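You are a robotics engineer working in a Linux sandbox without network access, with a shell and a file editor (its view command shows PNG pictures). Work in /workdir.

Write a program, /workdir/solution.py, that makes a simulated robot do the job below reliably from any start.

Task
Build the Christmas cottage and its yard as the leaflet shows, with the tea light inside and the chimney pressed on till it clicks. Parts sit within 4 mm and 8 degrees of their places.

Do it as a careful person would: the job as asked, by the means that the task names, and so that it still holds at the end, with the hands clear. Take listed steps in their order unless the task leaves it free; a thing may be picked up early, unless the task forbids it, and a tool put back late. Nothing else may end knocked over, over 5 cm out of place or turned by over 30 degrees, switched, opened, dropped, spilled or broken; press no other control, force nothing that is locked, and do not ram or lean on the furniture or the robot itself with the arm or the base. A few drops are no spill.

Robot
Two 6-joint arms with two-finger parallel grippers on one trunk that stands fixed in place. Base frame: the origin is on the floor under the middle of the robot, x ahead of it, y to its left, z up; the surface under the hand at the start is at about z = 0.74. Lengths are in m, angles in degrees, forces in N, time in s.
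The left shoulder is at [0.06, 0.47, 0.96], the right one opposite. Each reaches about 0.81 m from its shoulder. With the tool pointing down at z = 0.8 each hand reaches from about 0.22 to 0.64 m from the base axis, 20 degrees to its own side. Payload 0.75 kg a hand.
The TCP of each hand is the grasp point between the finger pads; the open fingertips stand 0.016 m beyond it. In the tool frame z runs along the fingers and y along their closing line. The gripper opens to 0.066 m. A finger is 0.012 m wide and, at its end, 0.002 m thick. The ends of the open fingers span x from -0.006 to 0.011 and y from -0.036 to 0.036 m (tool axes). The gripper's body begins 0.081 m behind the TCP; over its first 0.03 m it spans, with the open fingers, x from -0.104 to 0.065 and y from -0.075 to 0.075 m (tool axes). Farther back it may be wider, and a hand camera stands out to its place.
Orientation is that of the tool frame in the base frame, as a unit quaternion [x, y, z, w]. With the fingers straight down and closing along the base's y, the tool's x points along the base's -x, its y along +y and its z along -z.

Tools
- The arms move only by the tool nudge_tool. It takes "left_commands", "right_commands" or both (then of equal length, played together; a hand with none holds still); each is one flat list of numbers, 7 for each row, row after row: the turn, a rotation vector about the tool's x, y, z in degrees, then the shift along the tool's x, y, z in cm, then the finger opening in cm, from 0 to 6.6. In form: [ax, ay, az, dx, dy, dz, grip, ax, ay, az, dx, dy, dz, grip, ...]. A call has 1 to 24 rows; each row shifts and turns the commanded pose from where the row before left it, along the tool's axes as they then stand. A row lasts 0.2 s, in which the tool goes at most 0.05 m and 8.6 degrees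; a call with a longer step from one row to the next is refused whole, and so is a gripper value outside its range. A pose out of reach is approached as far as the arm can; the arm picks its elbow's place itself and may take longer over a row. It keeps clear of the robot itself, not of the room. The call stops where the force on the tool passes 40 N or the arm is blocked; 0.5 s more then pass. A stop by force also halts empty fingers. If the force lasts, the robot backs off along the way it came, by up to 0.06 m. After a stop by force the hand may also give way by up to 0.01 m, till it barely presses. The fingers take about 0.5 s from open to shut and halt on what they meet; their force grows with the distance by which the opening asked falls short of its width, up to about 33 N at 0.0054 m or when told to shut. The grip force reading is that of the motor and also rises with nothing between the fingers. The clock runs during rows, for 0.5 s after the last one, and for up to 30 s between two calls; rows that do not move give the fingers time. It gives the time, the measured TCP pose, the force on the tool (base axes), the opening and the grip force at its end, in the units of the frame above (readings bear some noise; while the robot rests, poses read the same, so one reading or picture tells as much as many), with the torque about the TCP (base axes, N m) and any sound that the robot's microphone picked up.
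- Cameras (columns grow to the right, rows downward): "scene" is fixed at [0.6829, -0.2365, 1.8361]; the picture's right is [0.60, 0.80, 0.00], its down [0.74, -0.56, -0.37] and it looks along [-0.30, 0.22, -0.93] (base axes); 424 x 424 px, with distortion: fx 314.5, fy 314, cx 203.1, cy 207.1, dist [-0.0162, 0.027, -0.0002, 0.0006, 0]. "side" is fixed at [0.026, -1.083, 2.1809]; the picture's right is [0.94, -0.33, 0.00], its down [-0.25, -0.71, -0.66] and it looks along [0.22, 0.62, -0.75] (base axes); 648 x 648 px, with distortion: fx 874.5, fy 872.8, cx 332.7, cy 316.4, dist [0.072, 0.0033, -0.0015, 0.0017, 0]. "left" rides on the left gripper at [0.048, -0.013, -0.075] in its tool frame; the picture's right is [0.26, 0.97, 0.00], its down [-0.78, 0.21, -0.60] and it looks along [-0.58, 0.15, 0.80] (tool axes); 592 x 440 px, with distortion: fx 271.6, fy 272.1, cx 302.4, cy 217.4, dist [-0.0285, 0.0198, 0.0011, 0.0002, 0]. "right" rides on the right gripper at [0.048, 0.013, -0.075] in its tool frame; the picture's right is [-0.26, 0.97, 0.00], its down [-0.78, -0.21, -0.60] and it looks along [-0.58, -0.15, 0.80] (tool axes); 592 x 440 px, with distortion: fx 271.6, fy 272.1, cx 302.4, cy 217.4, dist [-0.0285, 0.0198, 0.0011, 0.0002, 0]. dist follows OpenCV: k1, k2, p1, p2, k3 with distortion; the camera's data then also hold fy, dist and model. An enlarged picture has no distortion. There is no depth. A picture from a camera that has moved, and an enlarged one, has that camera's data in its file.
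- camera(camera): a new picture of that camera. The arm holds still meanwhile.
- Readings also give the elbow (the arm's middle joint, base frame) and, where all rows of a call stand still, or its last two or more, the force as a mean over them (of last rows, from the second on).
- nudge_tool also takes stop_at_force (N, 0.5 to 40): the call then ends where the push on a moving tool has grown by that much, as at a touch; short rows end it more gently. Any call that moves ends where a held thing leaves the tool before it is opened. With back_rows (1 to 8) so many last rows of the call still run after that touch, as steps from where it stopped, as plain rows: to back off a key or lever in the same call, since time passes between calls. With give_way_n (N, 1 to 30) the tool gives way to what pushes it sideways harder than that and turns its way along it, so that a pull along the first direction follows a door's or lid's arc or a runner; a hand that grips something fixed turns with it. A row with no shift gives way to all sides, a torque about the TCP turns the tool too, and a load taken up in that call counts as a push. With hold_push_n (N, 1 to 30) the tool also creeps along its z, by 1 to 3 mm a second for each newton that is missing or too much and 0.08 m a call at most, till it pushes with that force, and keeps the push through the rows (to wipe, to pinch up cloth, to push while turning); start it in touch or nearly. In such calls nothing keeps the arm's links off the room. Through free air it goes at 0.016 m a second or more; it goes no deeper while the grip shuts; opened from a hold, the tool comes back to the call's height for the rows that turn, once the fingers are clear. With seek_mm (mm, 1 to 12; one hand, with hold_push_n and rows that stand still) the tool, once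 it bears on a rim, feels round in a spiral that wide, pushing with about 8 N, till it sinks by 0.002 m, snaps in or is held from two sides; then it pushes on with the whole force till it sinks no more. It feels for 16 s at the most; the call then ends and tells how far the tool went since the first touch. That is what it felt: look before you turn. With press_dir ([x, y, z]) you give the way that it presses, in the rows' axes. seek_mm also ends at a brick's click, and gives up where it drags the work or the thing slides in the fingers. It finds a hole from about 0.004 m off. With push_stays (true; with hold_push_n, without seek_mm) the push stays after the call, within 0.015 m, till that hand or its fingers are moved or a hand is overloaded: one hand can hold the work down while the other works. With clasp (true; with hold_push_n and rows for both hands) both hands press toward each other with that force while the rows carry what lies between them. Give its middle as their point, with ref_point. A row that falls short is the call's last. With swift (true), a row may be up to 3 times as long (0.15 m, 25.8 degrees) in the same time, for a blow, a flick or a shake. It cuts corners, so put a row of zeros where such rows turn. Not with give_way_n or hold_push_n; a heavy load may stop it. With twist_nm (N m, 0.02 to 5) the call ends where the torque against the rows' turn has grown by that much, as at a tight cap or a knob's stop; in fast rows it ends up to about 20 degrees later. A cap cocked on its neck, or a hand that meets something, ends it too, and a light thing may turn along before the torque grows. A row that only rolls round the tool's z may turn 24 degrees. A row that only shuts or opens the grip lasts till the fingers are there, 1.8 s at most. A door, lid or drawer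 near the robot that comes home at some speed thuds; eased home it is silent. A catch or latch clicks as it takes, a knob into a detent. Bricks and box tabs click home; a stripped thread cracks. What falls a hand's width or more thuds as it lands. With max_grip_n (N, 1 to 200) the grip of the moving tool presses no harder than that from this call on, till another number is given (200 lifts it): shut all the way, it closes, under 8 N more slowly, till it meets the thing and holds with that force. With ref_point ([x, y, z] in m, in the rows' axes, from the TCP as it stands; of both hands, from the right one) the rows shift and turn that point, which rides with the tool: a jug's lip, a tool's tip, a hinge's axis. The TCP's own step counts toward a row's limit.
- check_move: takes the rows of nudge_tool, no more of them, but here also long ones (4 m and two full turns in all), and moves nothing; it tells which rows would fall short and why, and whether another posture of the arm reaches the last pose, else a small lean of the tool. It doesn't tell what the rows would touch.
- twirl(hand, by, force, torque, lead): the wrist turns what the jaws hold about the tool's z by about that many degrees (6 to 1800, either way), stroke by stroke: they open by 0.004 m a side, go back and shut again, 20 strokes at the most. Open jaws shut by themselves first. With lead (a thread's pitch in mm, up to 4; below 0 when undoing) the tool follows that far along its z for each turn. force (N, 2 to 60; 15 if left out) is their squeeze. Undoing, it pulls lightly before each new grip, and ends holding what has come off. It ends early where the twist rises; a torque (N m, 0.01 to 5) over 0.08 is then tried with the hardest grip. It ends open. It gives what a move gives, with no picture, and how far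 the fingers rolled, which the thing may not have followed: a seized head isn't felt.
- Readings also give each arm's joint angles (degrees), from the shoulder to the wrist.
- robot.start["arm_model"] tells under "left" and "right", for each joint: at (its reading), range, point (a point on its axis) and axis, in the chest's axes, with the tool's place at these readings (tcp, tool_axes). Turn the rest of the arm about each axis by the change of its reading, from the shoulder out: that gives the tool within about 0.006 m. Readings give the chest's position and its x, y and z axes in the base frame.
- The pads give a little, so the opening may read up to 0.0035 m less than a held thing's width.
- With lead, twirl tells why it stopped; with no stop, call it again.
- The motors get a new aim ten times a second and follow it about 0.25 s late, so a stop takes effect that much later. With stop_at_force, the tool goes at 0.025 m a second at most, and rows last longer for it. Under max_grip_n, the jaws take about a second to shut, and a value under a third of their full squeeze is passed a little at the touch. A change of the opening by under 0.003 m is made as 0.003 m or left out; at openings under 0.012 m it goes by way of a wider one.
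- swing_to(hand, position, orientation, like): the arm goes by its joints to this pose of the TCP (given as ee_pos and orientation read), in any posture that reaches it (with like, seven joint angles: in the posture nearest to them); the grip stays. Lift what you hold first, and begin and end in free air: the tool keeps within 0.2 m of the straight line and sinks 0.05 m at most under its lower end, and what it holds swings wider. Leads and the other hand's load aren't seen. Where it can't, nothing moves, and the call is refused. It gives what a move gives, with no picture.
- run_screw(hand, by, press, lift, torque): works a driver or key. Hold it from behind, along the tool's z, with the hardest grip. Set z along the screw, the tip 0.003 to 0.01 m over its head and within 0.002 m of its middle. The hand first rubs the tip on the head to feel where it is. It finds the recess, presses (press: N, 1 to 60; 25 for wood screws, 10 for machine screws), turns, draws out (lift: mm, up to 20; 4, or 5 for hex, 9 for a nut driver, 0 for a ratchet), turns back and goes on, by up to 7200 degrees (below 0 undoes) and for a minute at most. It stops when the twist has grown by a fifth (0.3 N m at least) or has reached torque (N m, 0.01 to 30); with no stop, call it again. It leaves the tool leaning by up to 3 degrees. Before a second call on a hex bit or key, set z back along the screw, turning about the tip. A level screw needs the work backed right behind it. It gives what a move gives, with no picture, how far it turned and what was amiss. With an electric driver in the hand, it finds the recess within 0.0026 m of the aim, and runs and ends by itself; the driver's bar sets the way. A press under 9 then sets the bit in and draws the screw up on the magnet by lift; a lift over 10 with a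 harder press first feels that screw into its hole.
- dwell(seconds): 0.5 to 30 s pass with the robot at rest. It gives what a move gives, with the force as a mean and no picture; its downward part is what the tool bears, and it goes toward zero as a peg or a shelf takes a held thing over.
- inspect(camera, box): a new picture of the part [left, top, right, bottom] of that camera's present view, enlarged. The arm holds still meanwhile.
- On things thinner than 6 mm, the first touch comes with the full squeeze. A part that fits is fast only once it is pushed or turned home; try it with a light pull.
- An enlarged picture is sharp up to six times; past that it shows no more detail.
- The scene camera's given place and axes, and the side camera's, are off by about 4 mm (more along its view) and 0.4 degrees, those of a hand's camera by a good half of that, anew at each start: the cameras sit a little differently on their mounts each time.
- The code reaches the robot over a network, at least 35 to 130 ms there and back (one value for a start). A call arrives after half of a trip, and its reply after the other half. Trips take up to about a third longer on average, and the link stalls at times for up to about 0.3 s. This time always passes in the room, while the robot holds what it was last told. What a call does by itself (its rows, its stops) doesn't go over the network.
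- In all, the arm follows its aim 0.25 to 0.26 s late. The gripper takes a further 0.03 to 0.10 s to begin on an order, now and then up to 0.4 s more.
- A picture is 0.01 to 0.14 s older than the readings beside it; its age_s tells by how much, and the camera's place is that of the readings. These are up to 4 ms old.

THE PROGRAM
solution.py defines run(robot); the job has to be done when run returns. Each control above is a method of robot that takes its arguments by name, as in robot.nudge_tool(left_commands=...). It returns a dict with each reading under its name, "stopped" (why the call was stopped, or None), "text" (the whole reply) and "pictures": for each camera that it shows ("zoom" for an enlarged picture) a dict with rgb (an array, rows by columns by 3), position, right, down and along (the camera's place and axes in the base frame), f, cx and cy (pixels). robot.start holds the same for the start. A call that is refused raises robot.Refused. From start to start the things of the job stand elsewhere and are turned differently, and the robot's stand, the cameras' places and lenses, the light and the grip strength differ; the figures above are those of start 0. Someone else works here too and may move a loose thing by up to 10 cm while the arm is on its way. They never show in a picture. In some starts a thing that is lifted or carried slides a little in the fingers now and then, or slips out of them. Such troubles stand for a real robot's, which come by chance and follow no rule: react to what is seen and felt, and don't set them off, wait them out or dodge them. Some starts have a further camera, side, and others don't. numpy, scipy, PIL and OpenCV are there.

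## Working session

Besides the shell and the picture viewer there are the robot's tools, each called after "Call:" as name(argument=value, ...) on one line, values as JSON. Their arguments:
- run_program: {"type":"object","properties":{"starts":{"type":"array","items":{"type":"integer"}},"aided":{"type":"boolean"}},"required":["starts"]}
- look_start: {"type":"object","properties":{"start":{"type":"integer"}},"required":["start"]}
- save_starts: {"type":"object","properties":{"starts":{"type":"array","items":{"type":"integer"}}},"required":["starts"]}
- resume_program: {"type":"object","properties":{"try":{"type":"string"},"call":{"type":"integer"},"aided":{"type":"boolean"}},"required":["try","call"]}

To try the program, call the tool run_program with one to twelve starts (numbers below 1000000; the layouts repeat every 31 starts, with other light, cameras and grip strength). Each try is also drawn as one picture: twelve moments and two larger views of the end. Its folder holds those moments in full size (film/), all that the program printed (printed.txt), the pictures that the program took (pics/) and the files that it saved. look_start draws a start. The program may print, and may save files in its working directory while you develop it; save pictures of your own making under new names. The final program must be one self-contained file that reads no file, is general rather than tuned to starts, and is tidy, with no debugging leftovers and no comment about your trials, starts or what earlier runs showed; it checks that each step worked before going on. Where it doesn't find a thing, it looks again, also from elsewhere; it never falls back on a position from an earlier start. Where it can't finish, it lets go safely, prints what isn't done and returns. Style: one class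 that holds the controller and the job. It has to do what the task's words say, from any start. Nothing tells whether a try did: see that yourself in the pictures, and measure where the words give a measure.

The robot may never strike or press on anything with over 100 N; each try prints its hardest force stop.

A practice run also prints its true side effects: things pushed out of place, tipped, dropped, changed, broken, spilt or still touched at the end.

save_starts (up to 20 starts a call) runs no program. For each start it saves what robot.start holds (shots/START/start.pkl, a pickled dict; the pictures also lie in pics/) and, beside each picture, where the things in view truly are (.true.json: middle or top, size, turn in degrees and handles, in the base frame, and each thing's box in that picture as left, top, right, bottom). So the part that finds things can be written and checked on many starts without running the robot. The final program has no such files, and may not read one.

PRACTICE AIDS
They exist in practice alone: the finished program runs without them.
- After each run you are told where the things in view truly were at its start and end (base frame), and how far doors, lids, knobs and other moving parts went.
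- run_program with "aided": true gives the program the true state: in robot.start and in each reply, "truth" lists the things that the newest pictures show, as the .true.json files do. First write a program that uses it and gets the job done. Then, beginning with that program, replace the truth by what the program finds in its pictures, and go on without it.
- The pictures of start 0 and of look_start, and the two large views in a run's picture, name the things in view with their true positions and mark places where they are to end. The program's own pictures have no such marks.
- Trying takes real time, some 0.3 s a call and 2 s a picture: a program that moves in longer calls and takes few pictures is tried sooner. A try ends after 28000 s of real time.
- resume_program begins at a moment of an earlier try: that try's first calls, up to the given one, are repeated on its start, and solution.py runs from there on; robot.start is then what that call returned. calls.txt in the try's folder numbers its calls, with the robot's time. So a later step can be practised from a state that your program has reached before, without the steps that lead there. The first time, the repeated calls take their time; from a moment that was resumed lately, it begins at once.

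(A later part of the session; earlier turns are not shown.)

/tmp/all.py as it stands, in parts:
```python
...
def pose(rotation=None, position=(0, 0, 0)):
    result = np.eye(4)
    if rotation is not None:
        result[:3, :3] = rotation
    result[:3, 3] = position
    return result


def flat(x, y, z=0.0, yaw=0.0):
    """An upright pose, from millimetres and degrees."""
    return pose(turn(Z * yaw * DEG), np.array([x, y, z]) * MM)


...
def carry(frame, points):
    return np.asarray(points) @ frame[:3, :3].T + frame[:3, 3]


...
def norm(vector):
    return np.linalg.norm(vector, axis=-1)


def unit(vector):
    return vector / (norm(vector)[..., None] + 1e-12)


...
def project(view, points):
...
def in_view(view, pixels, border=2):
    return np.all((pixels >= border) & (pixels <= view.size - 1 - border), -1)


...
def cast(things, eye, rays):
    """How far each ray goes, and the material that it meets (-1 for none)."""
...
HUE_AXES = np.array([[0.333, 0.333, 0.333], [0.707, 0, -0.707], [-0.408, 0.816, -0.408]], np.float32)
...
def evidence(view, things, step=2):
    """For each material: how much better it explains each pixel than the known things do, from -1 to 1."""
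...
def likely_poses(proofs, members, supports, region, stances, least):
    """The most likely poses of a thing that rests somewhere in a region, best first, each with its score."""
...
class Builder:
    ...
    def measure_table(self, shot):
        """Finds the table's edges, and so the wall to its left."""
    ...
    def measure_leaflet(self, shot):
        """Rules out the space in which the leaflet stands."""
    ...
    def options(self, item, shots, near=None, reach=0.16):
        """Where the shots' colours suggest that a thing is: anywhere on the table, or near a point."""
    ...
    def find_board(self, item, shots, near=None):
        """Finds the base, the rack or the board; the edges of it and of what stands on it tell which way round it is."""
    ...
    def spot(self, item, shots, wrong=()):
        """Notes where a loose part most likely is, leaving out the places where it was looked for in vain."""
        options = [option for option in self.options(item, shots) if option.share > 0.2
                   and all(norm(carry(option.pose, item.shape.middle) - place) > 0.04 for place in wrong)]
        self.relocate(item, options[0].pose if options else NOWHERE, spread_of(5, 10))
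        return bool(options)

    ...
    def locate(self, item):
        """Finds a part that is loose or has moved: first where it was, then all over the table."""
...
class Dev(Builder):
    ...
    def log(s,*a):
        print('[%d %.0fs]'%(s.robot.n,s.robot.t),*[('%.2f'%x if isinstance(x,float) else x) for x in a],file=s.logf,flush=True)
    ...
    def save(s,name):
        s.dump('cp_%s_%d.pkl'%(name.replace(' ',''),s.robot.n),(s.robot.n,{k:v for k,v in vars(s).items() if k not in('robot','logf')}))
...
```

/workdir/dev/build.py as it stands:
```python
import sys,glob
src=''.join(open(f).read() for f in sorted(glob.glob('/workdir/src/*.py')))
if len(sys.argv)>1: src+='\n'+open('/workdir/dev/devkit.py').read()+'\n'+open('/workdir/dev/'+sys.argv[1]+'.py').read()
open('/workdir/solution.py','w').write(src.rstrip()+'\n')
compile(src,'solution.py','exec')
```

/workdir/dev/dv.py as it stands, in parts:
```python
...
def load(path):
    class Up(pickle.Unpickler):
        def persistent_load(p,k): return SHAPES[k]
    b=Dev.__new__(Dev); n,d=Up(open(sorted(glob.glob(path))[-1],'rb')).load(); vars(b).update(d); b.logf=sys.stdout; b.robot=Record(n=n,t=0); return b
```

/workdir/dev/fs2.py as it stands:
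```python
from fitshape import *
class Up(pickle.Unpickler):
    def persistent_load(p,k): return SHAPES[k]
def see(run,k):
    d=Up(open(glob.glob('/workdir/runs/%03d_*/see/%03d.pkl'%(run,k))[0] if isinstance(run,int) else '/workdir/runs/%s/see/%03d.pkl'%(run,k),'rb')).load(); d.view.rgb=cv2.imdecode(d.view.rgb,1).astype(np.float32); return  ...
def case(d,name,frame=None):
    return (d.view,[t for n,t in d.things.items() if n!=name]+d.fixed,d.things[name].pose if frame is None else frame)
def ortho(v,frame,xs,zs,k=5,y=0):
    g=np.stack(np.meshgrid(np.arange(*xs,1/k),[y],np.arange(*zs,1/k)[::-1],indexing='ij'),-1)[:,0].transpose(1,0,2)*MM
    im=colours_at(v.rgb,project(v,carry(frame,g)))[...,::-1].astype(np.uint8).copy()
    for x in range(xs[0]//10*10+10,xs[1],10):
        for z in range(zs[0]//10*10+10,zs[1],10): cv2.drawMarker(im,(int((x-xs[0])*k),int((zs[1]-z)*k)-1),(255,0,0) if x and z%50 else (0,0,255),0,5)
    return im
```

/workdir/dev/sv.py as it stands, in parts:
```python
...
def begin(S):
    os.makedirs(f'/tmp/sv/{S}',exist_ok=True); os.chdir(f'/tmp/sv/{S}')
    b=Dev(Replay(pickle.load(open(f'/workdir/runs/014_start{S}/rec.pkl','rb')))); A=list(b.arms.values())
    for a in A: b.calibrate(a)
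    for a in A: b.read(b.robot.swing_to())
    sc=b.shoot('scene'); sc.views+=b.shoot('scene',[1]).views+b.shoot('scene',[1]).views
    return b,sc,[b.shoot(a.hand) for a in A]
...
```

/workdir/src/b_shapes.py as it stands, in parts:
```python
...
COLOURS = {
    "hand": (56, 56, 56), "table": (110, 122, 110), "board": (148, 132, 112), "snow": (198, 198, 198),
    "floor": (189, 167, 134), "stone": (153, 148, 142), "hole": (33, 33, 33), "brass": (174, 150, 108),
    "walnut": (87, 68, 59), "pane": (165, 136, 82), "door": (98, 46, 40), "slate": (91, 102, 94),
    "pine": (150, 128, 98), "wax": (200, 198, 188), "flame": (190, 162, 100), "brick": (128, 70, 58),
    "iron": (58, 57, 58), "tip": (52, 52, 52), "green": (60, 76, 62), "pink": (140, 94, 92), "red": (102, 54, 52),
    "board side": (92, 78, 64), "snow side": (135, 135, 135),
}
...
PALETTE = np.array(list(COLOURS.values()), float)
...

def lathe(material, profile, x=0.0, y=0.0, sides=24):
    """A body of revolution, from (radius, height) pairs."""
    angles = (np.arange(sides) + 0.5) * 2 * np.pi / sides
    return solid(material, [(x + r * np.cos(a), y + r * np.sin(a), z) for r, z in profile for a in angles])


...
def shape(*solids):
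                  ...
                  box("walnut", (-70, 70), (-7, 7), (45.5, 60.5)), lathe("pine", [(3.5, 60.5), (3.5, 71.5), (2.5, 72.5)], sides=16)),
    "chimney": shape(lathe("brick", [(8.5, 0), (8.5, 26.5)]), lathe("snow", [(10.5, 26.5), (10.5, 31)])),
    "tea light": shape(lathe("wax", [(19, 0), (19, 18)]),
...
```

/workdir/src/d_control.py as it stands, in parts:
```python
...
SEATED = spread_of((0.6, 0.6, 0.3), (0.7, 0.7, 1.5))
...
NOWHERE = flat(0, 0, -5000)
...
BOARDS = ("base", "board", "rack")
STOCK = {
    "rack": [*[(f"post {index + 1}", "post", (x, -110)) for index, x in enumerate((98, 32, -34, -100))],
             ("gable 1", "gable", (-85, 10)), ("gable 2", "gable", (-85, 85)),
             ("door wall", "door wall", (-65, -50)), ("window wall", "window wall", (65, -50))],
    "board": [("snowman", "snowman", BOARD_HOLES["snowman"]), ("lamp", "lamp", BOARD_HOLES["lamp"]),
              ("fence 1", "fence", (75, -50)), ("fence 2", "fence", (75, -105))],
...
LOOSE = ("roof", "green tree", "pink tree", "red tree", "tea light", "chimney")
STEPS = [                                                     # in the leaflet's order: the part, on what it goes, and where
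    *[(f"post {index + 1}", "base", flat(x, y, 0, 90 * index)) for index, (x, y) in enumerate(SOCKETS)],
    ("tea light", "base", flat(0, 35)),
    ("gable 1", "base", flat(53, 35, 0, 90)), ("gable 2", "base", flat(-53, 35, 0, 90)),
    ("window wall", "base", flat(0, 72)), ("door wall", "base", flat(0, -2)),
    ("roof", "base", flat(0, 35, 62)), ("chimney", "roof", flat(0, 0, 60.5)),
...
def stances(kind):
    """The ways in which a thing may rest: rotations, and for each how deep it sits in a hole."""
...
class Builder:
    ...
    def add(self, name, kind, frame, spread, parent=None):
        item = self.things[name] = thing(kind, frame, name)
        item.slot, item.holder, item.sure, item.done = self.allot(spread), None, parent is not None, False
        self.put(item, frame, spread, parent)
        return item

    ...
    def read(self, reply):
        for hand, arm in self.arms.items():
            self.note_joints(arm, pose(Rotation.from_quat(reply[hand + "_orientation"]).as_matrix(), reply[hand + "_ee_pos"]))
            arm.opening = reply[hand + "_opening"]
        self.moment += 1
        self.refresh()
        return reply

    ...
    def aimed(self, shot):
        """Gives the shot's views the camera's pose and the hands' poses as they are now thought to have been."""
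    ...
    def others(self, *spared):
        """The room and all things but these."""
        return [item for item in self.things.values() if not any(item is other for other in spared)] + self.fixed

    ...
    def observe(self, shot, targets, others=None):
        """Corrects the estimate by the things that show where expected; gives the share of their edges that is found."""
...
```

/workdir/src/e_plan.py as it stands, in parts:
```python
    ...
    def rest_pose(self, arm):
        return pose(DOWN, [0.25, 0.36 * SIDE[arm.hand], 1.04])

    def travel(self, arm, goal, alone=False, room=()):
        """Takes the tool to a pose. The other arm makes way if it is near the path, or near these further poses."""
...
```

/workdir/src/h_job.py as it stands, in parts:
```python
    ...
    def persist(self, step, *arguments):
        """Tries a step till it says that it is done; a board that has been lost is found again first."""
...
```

View /workdir/runs/021_start0/film.png

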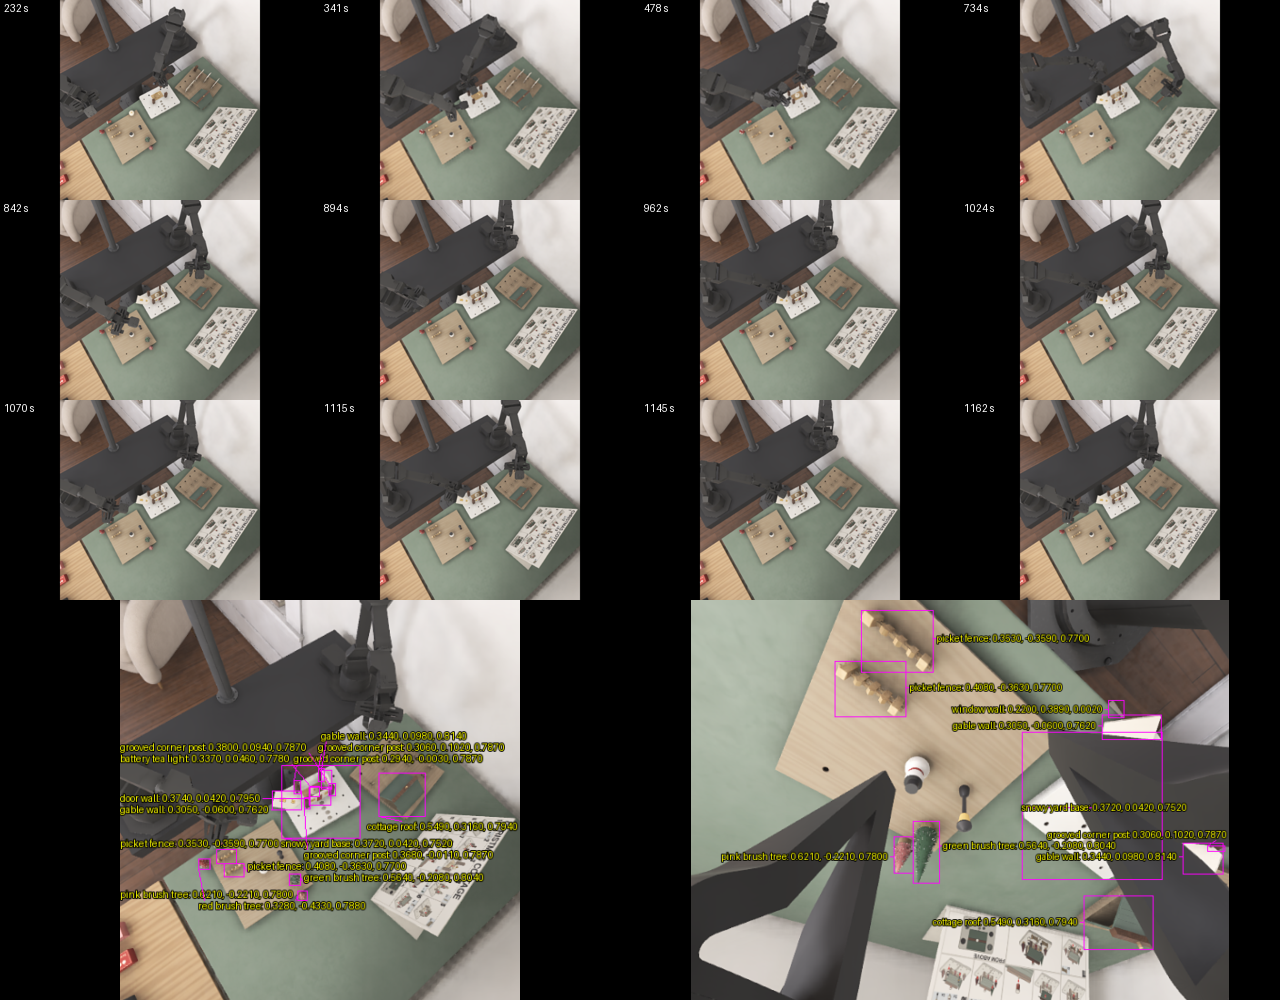

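```bash
cd /workdir && diff <(head -549 runs/020_start0/calls.txt) <(head -549 runs/021_start0/calls.txt) | head -12; grep "see#16[2-4]" runs/021_start0/log.txt | cut -c1-250
```

```text
390,421c390,421
< 390 547.5 s nudge_tool
< 391 552.8 s nudge_tool
< 392 553.6 s nudge_tool
< 393 553.6 s camera
< 394 553.7 s inspect
< 395 554.9 s nudge_tool
< 396 556.1 s nudge_tool
< 397 557.0 s nudge_tool
< 398 558.4 s nudge_tool
< 399 560.1 s nudge_tool
< 400 561.3 s nudge_tool
[557 796s]   see#162 s sur 2.2 base:271/300(1.2) boar:252/254(0.4) rack:241/272(0.5) !roof:0.25
[559 803s]   see#163 r sur 0.3 ~boar:35/35(0.5) ~post4:24/44(0.5) !base:0.00 !roof:0.00
[563 810s]   see#164 r sur 0.5 ~base:63/131(0.8) boar:26/26(0.9) !gable 2:0.17 !roof:0.23
```

```bash
cd /workdir && export OMP_NUM_THREADS=1 OPENBLAS_NUM_THREADS=1; cat > dev/sv2.py <<'E'
from sv import *
def survey(S):
    b,sc,H=begin(S); b.keep=False; shots=[sc]+H
    for name in BOARDS + LOOSE:
        item = b.add(name, name, NOWHERE, SEATED)
        for member, kind, place in STOCK.get(name, ()): b.add(member, kind, NOWHERE @ flat(*place), SEATED, item)
    b.measure_table(sc)
    for n in BOARDS: b.find_board(b.things[n],shots)
    for shot in shots: b.observe(shot, list(b.things.values()))
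    b.measure_table(b.aimed(sc)); b.measure_leaflet(sc)
    for n in LOOSE[:-1]: b.spot(b.things[n],shots)
    return b,shots
if __name__=='__main__':
  rows=[]
  for S in map(int,sys.argv[1:]):
    b,shots=survey(S); it=b.things['chimney']; o=b.options(it,shots); best=[]
    for p in o:
        if all(norm(p.pose[:3,3]-q.pose[:3,3])>.04 for q in best): best.append(p)
    print(S,b.fixed[0].shape.solids[0].low[:2],[((p.pose[:2,3]*1e3).round(),round(p.score*1e3,2),round(p.share,2)) for p in best[:3]])
    row=[]
    for v in [v for s in shots for v in s.views[1:] or s.views]:
        c=project(v,carry(best[0].pose,it.shape.middle) if S else np.array([.285,-.37,.75]))
        if in_view(v,c): row.append(cv2.resize(cv2.getRectSubPix(v.rgb[...,::-1].astype(np.uint8),(60,60),tuple(c)),(180,180),interpolation=cv2.INTER_CUBIC))
    rows.append(np.hstack((row+[np.zeros((180,180,3),np.uint8)]*3)[:3]))
  cv2.imwrite('/workdir/v/t.png',np.vstack([np.hstack((rows+rows)[i:i+2]) for i in range(0,len(rows),2)]))
E
cd dev; python sv2.py 0 1 3 4 5 8 9 10 12 14
```

```text
0 [ 0.27 -0.58] [(array([ 292., -348.]), np.float64(0.81), np.float64(0.76))]
1 [ 0.22 -0.52] []Traceback (most recent call last):
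  File "/workdir/dev/sv2.py", line 22, in <module>
    c=project(v,carry(best[0].pose,it.shape.middle) if S else np.array([.285,-.37,.75]))
                      ~~~~^^^
IndexError: list index out of range
```

View /workdir/v/t.png

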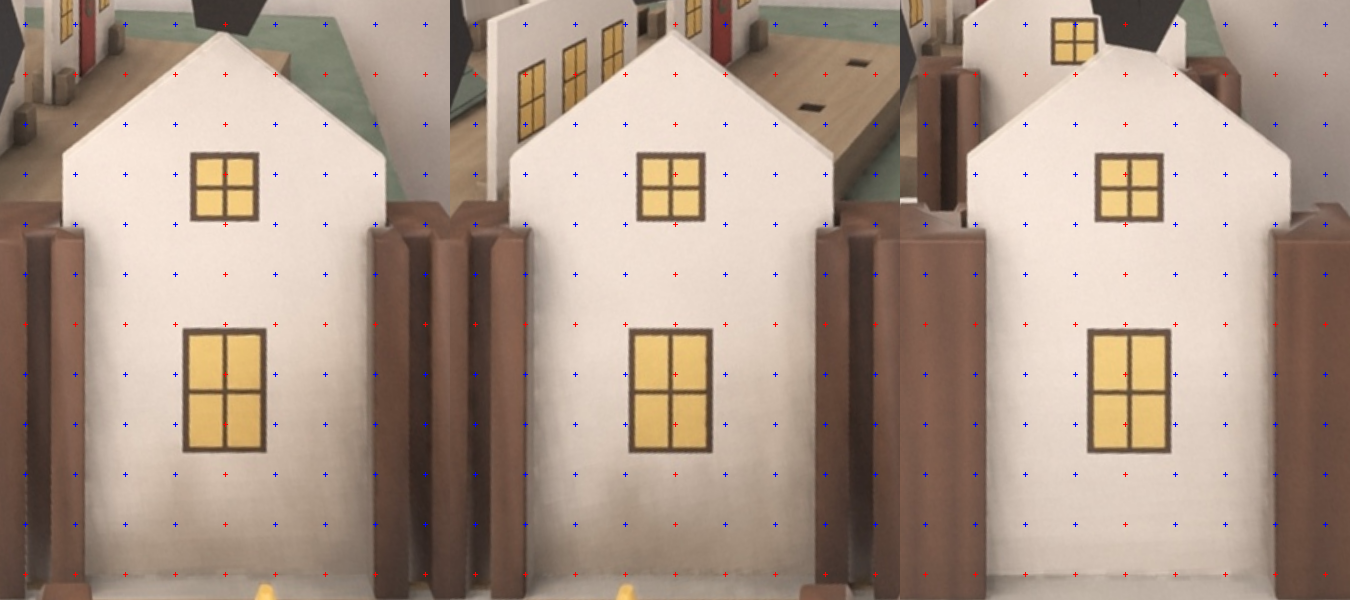

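```bash
cd /workdir/dev && export OMP_NUM_THREADS=1 OPENBLAS_NUM_THREADS=1 && sed -i 's/if S else np.array(\[.285,-.37,.75\]))/if best else np.array([.5,-.37,.75]))/' sv2.py && sed -i "s/    row=\[\]/    row=[]; b.dump('ss.pkl',(b.things,b.fixed,[[v for v in s.views] for s in shots]))/" sv2.py && python sv2.py 0 1 3 4 5 8 9 10 12 14 | sed 's/np.float64//g;s/array//g'
```

```text
0 [ 0.27 -0.58] [(([ 292., -348.]), (0.81), (0.76))]
1 [ 0.22 -0.52] []
3 [ 0.28 -0.58] [(([ 471., -326.]), (0.28), (0.23))]
4 [ 0.28 -0.57] [(([ 523., -221.]), (0.69), (0.44)), (([ 313., -310.]), (0.16), (0.47))]
5 [ 0.27 -0.58] [(([ 437., -278.]), (0.57), (0.5)), (([ 295., -381.]), (0.26), (0.36))]
8 [ 0.22 -0.48] [(([398., -87.]), (0.75), (0.67)), (([ 225., -323.]), (0.11), (0.42))]
9 [ 0.28 -0.57] [(([ 542., -346.]), (0.22), (0.23))]
10 [ 0.27 -0.58] [(([ 512., -239.]), (0.93), (0.58)), (([ 642., -302.]), (0.19), (0.28))]
12 [ 0.32 -0.53] [(([ 478., -207.]), (0.93), (0.57))]
14 [ 0.27 -0.58] [(([ 575., -197.]), (1.35), (0.8)), (([ 322., -278.]), (0.21), (0.31))]
```

View /workdir/v/t.png

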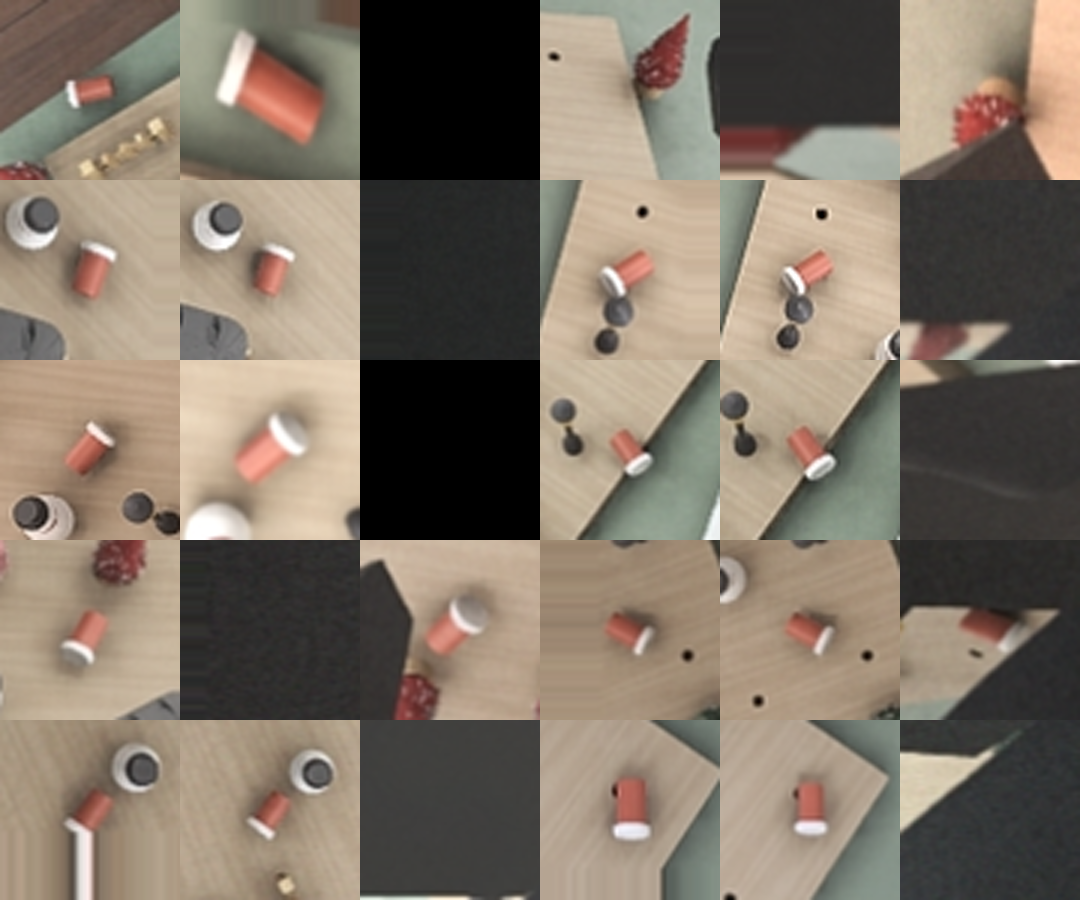

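```bash
cd /workdir/dev && export OMP_NUM_THREADS=1 OPENBLAS_NUM_THREADS=1 && cat > t8.py <<'E'
from fs2 import *
from collections import defaultdict
D=defaultdict(list); names=list(COLOURS)
for S in (0,1,3,4,5,8,9,10,12,14):
    things,fixed,shots=Up(open(f'/tmp/sv/{S}/ss.pkl','rb')).load()
    if S==1: cv2.imwrite('/workdir/v/t.png',np.hstack([v.rgb[:424,:,::-1] for v in (shots[0][1],shots[0][2],shots[2][0])]))
    it=things['chimney']; 
    import sv2
    b=Dev.__new__(Dev); b.things,b.fixed=things,fixed
    V=[v for s in shots for v in s[1:] or s]
    if S!=1:
        P=[evidence(v,b.others(it)) for v in V]; t=fixed[0].shape.solids[0]
        it.pose=likely_poses(P,[it],fixed[:1]+[things[n] for n in BOARDS],np.c_[t.low[:2]+.01,[.8,t.high[1]]],stances('chimney'),-1)[0].pose
    for v in V:
        pixels = np.stack(np.meshgrid(*[np.arange(0.0, size, 1) for size in v.size]), -1)
        lens = np.array([[v.focal[0], 0, v.centre[0]], [0, v.focal[1], v.centre[1]], [0, 0, 1]])
        plane = cv2.undistortPoints(pixels.reshape(-1, 1, 2), lens, v.dist)[:, 0]
        m=cast(b.others()+v.hands, v.pose[:3, 3], unit(np.c_[plane, np.ones(len(plane))]) @ v.pose[:3, :3].T)[1].reshape(pixels.shape[:2])
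        c=np.log(v.rgb+20); green=np.where(m>0,c@[-1,2,-1],-1); table=np.median(c[green>np.percentile(green[m>0],82)],axis=0)
        c=c-table+np.log(PALETTE[1]+20)
        for k in np.unique(m[m>0]):
            e=ndimage.binary_erosion(m==k,iterations=1)
            if e.sum()>25: D[names[k]].append(np.median(c[e],0))
for n,x in D.items():
    x=np.array(x); p=np.log(np.array(COLOURS[n])+20.); print('%-10s'%n,len(x),COLOURS[n],(np.exp(np.median(x,0))-20).round(),'diff',(np.median(x,0)-p)@HUE_AXES.T,'sd',1.48*np.median(np.abs((x-np.median(x,0))@HUE_AXES.T),0))
E
python t8.py
```

```text
table      40 (110, 122, 110) [118. 129. 117.] diff [ 0.05  0.   -0.  ] sd [0.06 0.   0.  ]
board      40 (148, 132, 112) [158. 143. 123.] diff [ 0.07 -0.02 -0.  ] sd [0.06 0.02 0.01]
snow       40 (198, 198, 198) [199. 199. 200.] diff [ 0.01 -0.   -0.  ] sd [0.06 0.01 0.01]
floor      28 (189, 167, 134) [192. 171. 139.] diff [ 0.02 -0.01 -0.  ] sd [0.06 0.02 0.01]
stone      24 (153, 148, 142) [157. 151. 147.] diff [ 0.02 -0.01 -0.  ] sd [0.06 0.01 0.  ]
hole       24 (33, 33, 33) [23. 21. 20.] diff [-0.25  0.05 -0.  ] sd [0.22 0.03 0.01]
brass      26 (174, 150, 108) [177. 153. 119.] diff [ 0.04 -0.05 -0.02] sd [0.06 0.01 0.01]
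walnut     27 (87, 68, 59) [90. 72. 65.] diff [ 0.05 -0.03 -0.01] sd [0.14 0.01 0.01]
slate      26 (91, 102, 94) [ 95. 105.  98.] diff [ 0.03 -0.   -0.01] sd [0.14 0.01 0.01]
wax        27 (200, 198, 188) [192. 189. 179.] diff [-0.04  0.   -0.  ] sd [0.08 0.02 0.01]
iron       28 (58, 57, 58) [72. 69. 69.] diff [ 0.14  0.02 -0.  ] sd [0.12 0.02 0.  ]
green      27 (60, 76, 62) [68. 85. 70.] diff [ 0.09  0.   -0.01] sd [0.15 0.02 0.03]
pink       19 (140, 94, 92) [144. 104. 102.] diff [ 0.06 -0.05  0.02] sd [0.09 0.03 0.02]
board side 34 (92, 78, 64) [80. 72. 64.] diff [-0.06 -0.08 -0.01] sd [0.1  0.01 0.01]
pine       26 (150, 128, 98) [140. 121.  99.] diff [-0.03 -0.05 -0.02] sd [0.12 0.04 0.01]
brick      23 (128, 70, 58) [161.  93.  80.] diff [ 0.23 -0.03 -0.  ] sd [0.09 0.03 0.01]
red        16 (102, 54, 52) [107.  55.  53.] diff [ 0.02  0.02 -0.01] sd [0.15 0.02 0.03]
pane       14 (165, 136, 82) [152. 125.  85.] diff [-0.04 -0.07 -0.04] sd [0.03 0.02 0.01]
door       13 (98, 46, 40) [88. 44. 41.] diff [-0.04 -0.07  0.01] sd [0.05 0.03 0.03]
snow side  23 (135, 135, 135) [106. 106. 103.] diff [-0.22  0.02  0.01] sd [0.16 0.03 0.02]
flame      9 (190, 162, 100) [169. 147. 121.] diff [-0.01 -0.19 -0.09] sd [0.09 0.08 0.06][ WARN:0@2.505] global loadsave.cpp:1063 imwrite_ Unsupported depth image for selected encoder is fallbacked to CV_8U.
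```

View /workdir/v/t.png

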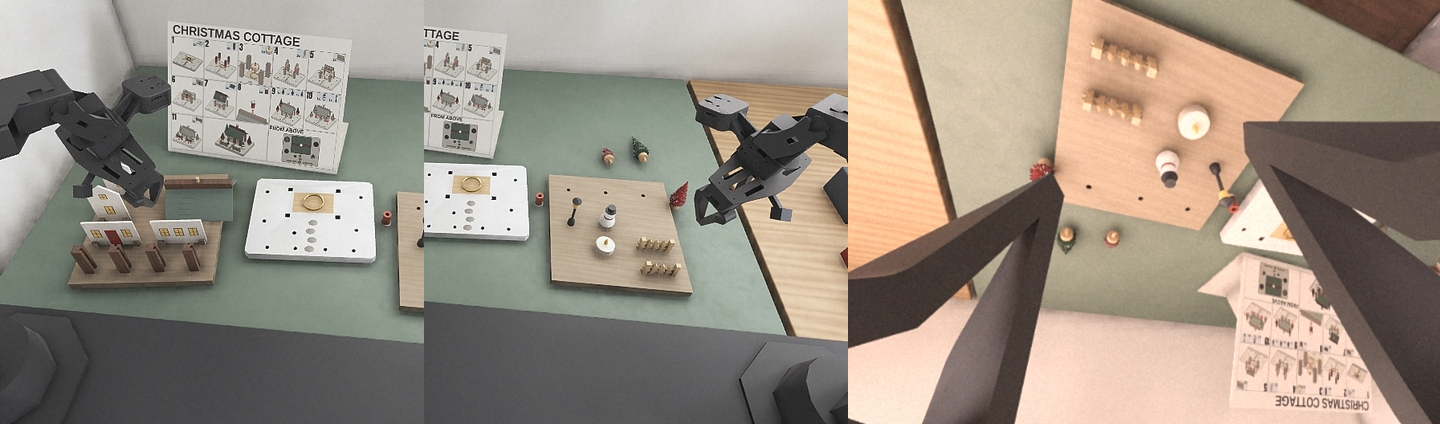

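```bash
cd /workdir && export OMP_NUM_THREADS=1 OPENBLAS_NUM_THREADS=1 && python - <<'E'
p='src/b_shapes.py'; s=open(p).read()
s=s.replace('"brick": (128, 70, 58)','"brick": (152, 87, 74)').replace('"iron": (58, 57, 58)','"iron": (65, 63, 63)').replace('"pink": (140, 94, 92)','"pink": (139, 98, 96)').replace('"green": (60, 76, 62)','"green": (62, 78, 64)')
s=s.replace('"board side": (92, 78, 64), "snow side": (135, 135, 135)','"board side": (84, 73, 63), "snow side": (122, 122, 121)')
s=s.replace('''lathe("snow", [(10.5, 26.5), (10.5, 31)])),''','''lathe("snow", [(10.5, 26.5), (10.5, 31)]),
                     lathe("hole", [(4, -0.1), (4, 0)], sides=12, traced=False)),''')
s=s.replace('''def lathe(material, profile, x=0.0, y=0.0, sides=24):''','''def lathe(material, profile, x=0.0, y=0.0, sides=24, traced=True):''').replace("for r, z in profile for a in angles])","for r, z in profile for a in angles], traced)")
open(p,'w').write(s)
E
cat > dev/exp14.py <<'E'
def body(b):
    b.survey(); b.save('survey'); b.persist(b.draw_base); b.save('drag')
    for name,parent,spot in [STEPS[i] for i in ORDER]:
        b.current=name; b.log('=====',name,'%.0fs real'%(time.time()-b.t0))
        try:
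            if parent=='roof': b.locate(b.things['roof'])
            b.persist(b.build,name,parent,spot); b.save(name)
        except Trouble as t:
            b.log('GAVE UP',name,t); b.save('fail'+name)
            if any(a.load for a in b.arms.values()): break
    for a in b.arms.values(): b.travel(a,b.rest_pose(a))
ORDER=[14,15,16,17,11,12,13,10]
E
python dev/build.py exp14; cd dev; python sv2.py 0 1 3 9 | sed 's/np.float64//g;s/array//g'
```

```text
0 [ 0.27 -0.57] [(([ 288., -343.]), (0.91), (0.82)), (([260., 381.]), (0.12), (0.55)), (([ 336., -176.]), (0.11), (0.19))]
1 [ 0.22 -0.52] []
3 [ 0.28 -0.58] [(([ 470., -333.]), (0.24), (0.14)), (([ 323., -237.]), (0.01), (0.22))]
9 [ 0.28 -0.57] [(([ 543., -347.]), (0.39), (0.38))]
```

Call:
run_program(starts=[0], aided=true)

```text
start 0: the program ran to its end; ended at 575 s after 358 calls; force stops 0; side effects: none; picture: runs/022_start0/film.png
truly, at the start (base frame, m): snowy yard base middle [0.517, 0.042, 0.752], turned 83.0 degrees; grooved corner post middle [0.345, 0.439, 0.785], turned -78.0 degrees; grooved corner post middle [0.359, 0.375, 0.785], turned -78.0 degrees; grooved corner post middle [0.372, 0.31, 0.785], turned -78.0 degrees; grooved corner post middle [0.386, 0.246, 0.785], turned -78.0 degrees; door wall middle [0.411, 0.417, 0.793], turned -78.0 degrees; window wall middle [0.438, 0.29, 0.793], turned -78.0 degrees; gable wall middle [0.466, 0.449, 0.812], turned -78.0 degrees; gable wall middle [0.539, 0.465, 0.812], turned -78.0 degrees; battery tea light middle [0.337, -0.191, 0.776], turned 23.0 degrees; cottage roof middle [0.572, 0.305, 0.794], turned 96.0 degrees; picket fence middle [0.353, -0.359, 0.77], turned -94.0 degrees; picket fence middle [0.408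, -0.362, 0.77], turned -94.0 degrees; green brush tree middle [0.564, -0.208, 0.804], turned -94.0 degrees; pink brush tree middle [0.621, -0.221, 0.78], turned 84.0 degrees; red brush tree middle [0.328, -0.433, 0.788], turned 95.0 degrees
truly, at the end (base frame, m): snowy yard base middle [0.372, 0.041, 0.752], turned 83.0 degrees; grooved corner post middle [0.345, 0.439, 0.785], turned -78.0 degrees; grooved corner post middle [0.359, 0.375, 0.785], turned -78.0 degrees; grooved corner post middle [0.372, 0.31, 0.785], turned -78.0 degrees; grooved corner post middle [0.386, 0.246, 0.785], turned -78.0 degrees; door wall middle [0.411, 0.417, 0.793], turned -78.0 degrees; window wall middle [0.438, 0.29, 0.793], turned -78.0 degrees; gable wall middle [0.466, 0.449, 0.812], turned -78.0 degrees; gable wall middle [0.539, 0.465, 0.812], turned -78.0 degrees; battery tea light middle [0.336, -0.192, 0.776], turned 24.0 degrees; cottage roof middle [0.572, 0.305, 0.794], turned 96.0 degrees; picket fence middle [0.353, -0.359, 0.77], turned -94.0 degrees; picket fence middle [0.45, -0.028, 0.772], turned 83.0 degrees; green brush tree middle [0.298, -0.053, 0.806], turned 103.0 degrees; pink brush tree middle [0.379, -0.06, 0.788], turned -164.0 degrees; red brush tree middle [0.33, 0.15, 0.796], turned 65.0 degrees
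```

```bash
cd /workdir && dev/lg 22 | cut -c1-150 | head -130
```

```text
[12 4s] drag [0.52 0.04 0.76] [-0.14 -0.    0.  ]
[19 40s] ring 46.50
[23 47s] drag [0.37 0.04 0.76] [ 0. -0.  0.]
[23 47s] ===== snowman 47s real
[23 47s] PLAN snowman 1.3s start right 45/r0 0.33 end right 45/r0 0.53 
[31 60s] closed snowman 21.10 23.00 [ 0.52  0.    1.05 -0.   -0.14  0.  ]
[33 63s] PLAN snowman 0.0s start right 44/r0 0.00 end right 44/r0 0.55 
[48 93s] hover [ 0.57 -0.12 14.85  0.17  0.03 -0.25]
[49 94s] touch [ 0.09  0.07 10.94 -0.13 -0.    0.16]
[50 96s] press [-3.08 -2.75  1.19 -0.65  1.34 -0.57]
[51 97s] lower -2.00 [-0.21  0.36  0.55 -0.19  0.12  0.13]
[53 97s] lowered [-0.36  0.24  0.71 -0.49  0.3   0.17]
[59 101s] RESULT snowman [ 0.12  0.36  0.91  0.22 -0.3   0.67]
[59 101s] ===== lamp 97s real
[59 101s] PLAN lamp 0.1s start right 10/r0 0.01 end right 10/r0 0.05 
[69 117s] closed lamp 15.80 19.00 [ 0.35  0.   -0.53  0.    0.19  0.  ]
[71 120s] PLAN lamp 0.0s start right 10/r0 0.00 end right 10/r0 0.04 
[84 143s] hover [-1.5  -0.65 13.43  0.01  0.25 -0.01]
[85 144s] touch [-0.28  0.85 10.91  0.21  0.1  -0.01]
[86 145s] press [-2.1  -1.5   6.13 -0.14  0.31 -0.12]
[87 146s] lower -2.00 [-0.3   0.75 -1.    0.22  0.11 -0.13]
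[89 146s] lowered [ 0.09  0.3  -0.54 -0.08 -0.07 -0.06]
[95 150s] RESULT lamp [ 0.21  0.15  0.08 -0.04 -0.03  0.46]
[95 150s] ===== fence 1 137s real
[95 150s] PLAN fence 1 0.1s start right 20/r0 0.06 end right 20/r0 0.12 
[103 164s] closed fence 1 4.30 6.00 [-0.64 -0.   -0.54 -0.    0.02  0.  ]
[105 167s] PLAN fence 1 0.0s start right 20/r0 0.00 end right 20/r0 0.09 
[119 196s] hover [ 0.22 -0.62 13.65 -0.23 -0.07  0.14]
[120 198s] touch [ 0.32 -0.12 11.76 -0.07 -0.08  0.14]
[121 199s] press [-0.36 -0.29  8.96 -0.23 -0.13  0.45]
[125 205s] hover [ 0.47  1.6  15.56  0.11 -0.08  0.05]
[126 206s] touch [-0.18  0.99 11.27  0.19 -0.03  0.23]
[127 207s] press [-0.35 -0.55  8.34 -0.23 -0.27  0.25]
[128 209s] lower -2.00 [-0.07 -0.    0.25 -0.07 -0.28  0.25]
[130 209s] TROUBLE the fence 1 is not where it was expected
[131 212s] PLAN fence 1 0.0s start right 21/r0 0.00 end right 21/r0 0.07 
[143 229s] hover [-0.28 -1.06 14.51  0.16  0.04 -0.03]
[144 230s] touch [ 0.87 -0.1  11.91  0.1   0.1   0.06]
[145 232s] press [ 1.2  -0.87 10.08 -0.36 -0.34  0.29]
[149 237s] hover [ 0.9   0.58 17.17  0.14 -0.16  0.08]
[150 239s] touch [ 0.99  0.6  12.86  0.14 -0.16  0.08]
[151 240s] press [ 0.03 -0.01  8.55 -0.26 -0.25  0.21]
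[157 246s] hover [ 0.43 -0.69 15.59 -0.28 -0.12  0.06]
[158 247s] touch [-0.6   1.08 12.32  0.31  0.08  0.2 ]
[159 249s] press [-0.78 -1.59  6.87 -0.19 -0.38  0.09]
[160 250s] lower -2.00 [ 0.26 -0.51  0.19  0.23 -0.13 -0.02]
[162 250s] lowered [ 0.35  0.15  1.3   2.72 -0.11 -0.22]
[168 254s] RESULT fence 1 [ 0.88 -0.3  -0.86  0.07 -1.49  0.43]
[168 254s] ===== fence 2 242s real
[168 254s] PLAN fence 2 1.5s none
[168 254s] TROUBLE no grip takes the fence 2 to its place
[169 259s] PLAN fence 2 1.5s none
[169 259s] TROUBLE no grip takes the fence 2 to its place
[169 259s] PLAN fence 2 1.5s none
[169 259s] TROUBLE no grip takes the fence 2 to its place
[169 259s] PLAN fence 2 1.5s none
[169 259s] TROUBLE no grip takes the fence 2 to its place
[169 259s] GAVE UP fence 2 no grip takes the fence 2 to its place
[169 259s] ===== green tree 250s real
[178 276s] PIN#68 green tree True [ 563.47 -210.74  805.46] tilt 0 0.51/2.10/0.84 0.33/1.35/0.47 0.24/1.00/0.42 0.29/0.93/0.50 0.27/0.90/0.42
[178 276s] PLAN green tree 0.0s start right 10/r0 0.02 end right 10/r0 0.02 
[186 289s] closed green tree 23.10 21.00 [ 0.45  0.    0.22 -0.    0.21 -0.  ]
[188 292s] PLAN green tree 0.0s start right 10/r0 0.00 end right 10/r0 0.02 
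[203 324s] hover [ 0.46  0.86 15.19  0.22  0.12 -0.09]
[204 325s] touch [ 0.71  0.57 11.88 -0.01 -0.    0.01]
[205 326s] press [ 0.7   0.67 11.88  0.06  0.08 -0.09]
[209 332s] hover [ 0.04  0.12 14.87  0.04  0.07  0.  ]
[210 333s] touch [ 0.14  0.63 11.87  0.04  0.07  0.  ]
[211 334s] press [-0.02  0.84 11.87  0.11  0.13 -0.42]
[217 340s] hover [ 0.78  0.35 15.46 -0.1   0.05 -0.18]
[218 341s] touch [ 0.85  0.01 12.34  0.09 -0.08 -0.1 ]
[219 342s] press [ 0.53 -0.16 11.63  0.19 -0.15 -0.1 ]
[223 348s] hover [-1.14 -2.34 13.61 -0.55  0.21 -0.04]
[224 349s] touch [ 0.31  1.29 12.18  0.25 -0.05  0.06]
[225 350s] press [ 0.23  1.12 11.57  0.34 -0.13 -0.09]
[233 356s] hover [-0.03 -0.62 15.53  0.05 -0.13 -0.05]
[234 358s] touch [-0.59 -1.68 11.15 -0.33  0.13 -0.08]
[235 359s] press [-0.95 -0.55  9.54 -0.01  0.18 -0.17]
[239 364s] hover [ 0.7   0.52 16.2   0.11 -0.06 -0.15]
[240 365s] touch [-0.1  -0.09 11.1   0.    0.01 -0.07]
[241 366s] press [-1.98 -0.4   5.89  0.19  0.29 -0.09]
[242 368s] lower -2.00 [-0.97  0.55 -0.22  0.13  0.2  -0.02]
[244 368s] lowered [-0.35 -0.53 -0.56 -0.57 -0.06  0.02]
[250 372s] RESULT green tree [ 0.   -1.64 -0.46 -1.24 -0.67  0.07]
[250 372s] ===== pink tree 352s real
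[259 386s] PIN#86 pink tree True [ 620.83 -225.41  780.54] tilt 0 0.88/2.13/0.72 0.69/1.53/0.73 0.63/1.49/0.37 0.67/1.48/0.27 0.75/1.42/0.69
[259 386s] PLAN pink tree 0.2s start right 20/r0 0.06 end right 20/r0 0.06 
[266 396s] closed pink tree 25.10 21.00 [ 0.12  0.    0.61 -0.    0.18  0.  ]
[268 399s] PLAN pink tree 0.1s start right 20/r0 0.00 end right 20/r0 0.06 
[280 416s] hover [-0.67 -1.36 11.1  -0.01 -0.12 -0.05]
[281 418s] touch [ 0.34 -0.27 11.01 -0.01 -0.13 -0.05]
[282 419s] press [ 2.66 -2.45  8.19 -0.49 -0.78  0.34]
[283 420s] lower -2.00 [ 0.42 -0.68  1.92 -0.1  -0.12  0.07]
[285 420s] lowered [ 0.73 -0.42  1.38  0.07 -0.35  0.04]
[291 425s] RESULT pink tree [ 0.14  0.2   0.22 -0.2  -0.4   0.31]
[291 425s] ===== red tree 403s real
[302 446s] PIN#98 red tree True [ 325.84 -435.58  789.24] tilt 0 0.58/2.02/0.86 0.39/1.24/0.83 0.36/1.21/0.39 0.40/1.18/0.84 0.30/0.90/0.38
[302 446s] PLAN red tree 0.1s start right 29/r0 0.13 end right 29/r0 0.46 
[310 464s] closed red tree 25.40 21.00 [-0.8   0.   -0.05 -0.   -0.18  0.  ]
[312 466s] PLAN red tree 0.0s start right 29/r0 0.00 end right 29/r0 0.46 
[323 495s] hover [-0.4   0.95 15.38  0.27 -0.13  0.14]
[324 496s] touch [-0.37 -0.07 10.87  0.04  0.02  0.09]
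[325 497s] press [-0.36 -0.87  9.35 -0.35  0.19  0.02]
[329 503s] hover [ 0.22 -0.35 14.27  0.01 -0.14  0.06]
[330 504s] touch [-0.03  0.89 11.78  0.21 -0.    0.03]
[331 506s] press [-1.74 -3.21  3.34 -0.9   0.51  0.1 ]
[332 507s] lower -2.00 [-0.35 -0.14 -0.13  0.21 -0.01  0.02]
[333 507s] lowered [-0.5   0.13 -0.32  0.18  0.03 -0.04]
[337 510s] RESULT red tree [-0.06  0.96 -1.1  -1.24  0.18  0.06]
[337 510s] ===== chimney 477s real
[345 521s] PIN#106 roof True [573.12 301.95 793.06] tilt 0 0.71/26.66/0.56 0.45/16.91/0.46 0.39/15.00/0.36 0.34/12.58/0.14 0.34/12.02/0.23
[355 540s] PIN#109 chimney True [ 285.69 -362.66  750.41] tilt 85 0.83/1.43/0.80 0.59/1.03/0.41 0.40/0.65/0.27 0.29/0.41/0.26 0.23/0.38/0.20
[355 540s] PLAN chimney 5.2s none
[355 540s] TROUBLE no grip takes the chimney to its place
[355 540s] PLAN chimney 5.1s none
[355 540s] TROUBLE no grip takes the chimney to its place
[355 540s] PLAN chimney 5.2s none
[355 540s] TROUBLE no grip takes the chimney to its place
[355 540s] PLAN chimney 5.2s none
[355 540s] TROUBLE no grip takes the chimney to its place
[355 540s] GAVE UP chimney no grip takes the chimney to its place
```

```bash
cd /workdir && export OMP_NUM_THREADS=1 OPENBLAS_NUM_THREADS=1 && sed -n '/===== fence 1/,/===== fence 2/p' runs/022_start0/log.txt | grep "see#" | cut -c1-130; ls runs/022_start0/see/*.pkl | sed 's#.*/##;s/.pkl//' | tr '\n' ' '
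```

```text
[99 159s]   see#34 r sur 1.0 boar:160/162(1.1) fenc1:31/31(1.5) 
[111 190s]   see#35 l sur 0.8 base:266/294(0.1) boar:52/52(0.9) !fence 1:0.39
[111 190s]   see#36 l sur 0.4 base:266/294(0.0) boar:52/52(0.2) !fence 1:0.38
[111 190s]   see#37 l sur 0.3 base:266/294(0.0) boar:52/52(0.1) !fence 1:0.38
[112 190s]   see#38 r sur 0.7 base:157/180(0.5) fenc1:56/57(4.5) 
[115 193s]   see#39 l sur 1.3 base:502/539(0.2) boar:99/100(0.3) !fence 1:0.36
[115 193s]   see#40 l sur 0.7 base:502/539(0.0) boar:99/100(0.1) !fence 1:0.36
[115 193s]   see#41 l sur 0.6 base:502/539(0.0) boar:99/100(0.0) !fence 1:0.37
[117 193s]   see#42 r sur 0.6 base:259/293(0.3) fenc1:121/126(0.2) 
[129 209s]   see#43 l sur 0.7 base:241/269(0.5) boar:31/31(0.0) !fence 1:0.47
[129 209s]   see#44 l sur 0.6 base:241/269(0.0) boar:31/31(0.0) ~fenc1:25/55(1.5) 
[129 209s]   see#45 l sur 0.3 base:241/269(0.0) boar:31/31(0.0) ~fenc1:26/55(0.1) 
[130 209s]   see#46 r sur 0.7 base:89/93(0.2) ~fenc1:26/57(0.4) 
[130 209s]   see#47 r sur 0.3 base:89/93(0.0) ~fenc1:26/57(0.5) 
[130 209s]   see#48 r sur 0.2 base:89/93(0.0) !fence 1:0.39
[135 222s]   see#49 l sur 1.3 base:197/242(1.1) boar:22/27(1.7) fenc1:20/31(1.1) 
[136 222s]   see#50 r sur 1.6 base:166/189(1.1) fenc1:59/59(0.7) 
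[139 224s]   see#51 l sur 1.0 base:376/449(0.2) boar:25/27(0.4) !fence 1:0.43
[139 224s]   see#52 l sur 0.6 base:375/448(0.0) boar:25/27(0.1) !fence 1:0.42
[139 224s]   see#53 l sur 0.6 base:375/448(0.0) boar:25/27(0.1) !fence 1:0.47
[141 224s]   see#54 r sur 0.8 base:276/307(0.2) fenc1:121/126(2.1) 
[153 242s]   see#55 l sur 1.2 base:196/241(0.7) boar:25/27(0.1) !fence 1:0.36
[153 242s]   see#56 l sur 0.5 base:195/241(0.1) boar:24/26(0.1) !fence 1:0.41
[153 242s]   see#57 l sur 0.4 base:195/241(0.1) boar:24/26(0.1) !fence 1:0.47
[154 242s]   see#58 r sur 0.3 base:152/174(0.3) fenc1:59/60(0.6) 
[161 250s]   see#59 l sur 0.7 base:169/216(0.1) boar:24/26(0.1) ~fenc1:41/79(0.5) 
[161 250s]   see#60 l sur 0.6 base:169/216(0.1) boar:24/26(0.1) ~fenc1:42/80(0.7) 
[161 250s]   see#61 l sur 0.4 base:170/217(0.0) boar:24/26(0.1) fenc1:43/81(0.4) 
[162 250s]   see#62 r sur 0.7 base:92/96(0.3) fenc1:35/59(0.5) 
[166 254s]   see#63 l sur 2.4 base:312/389(0.5) boar:24/26(0.2) ~fenc1:219/417(2.3) 
[166 254s]   see#64 l sur 0.9 base:312/393(0.0) boar:24/26(0.1) fenc1:224/406(1.3) 
[168 254s]   see#65 r sur 2.6 base:363/386(0.7) fenc1:148/235(2.0) rack:14/27(0.7) 
016 019 020 023 024 025 028 029 032 033 034 039 040 041 042 051 052 053 054 063 064 065 069 072 073 074 077 078 079 082 083 087 090 091 094 095 099 101 103 
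```

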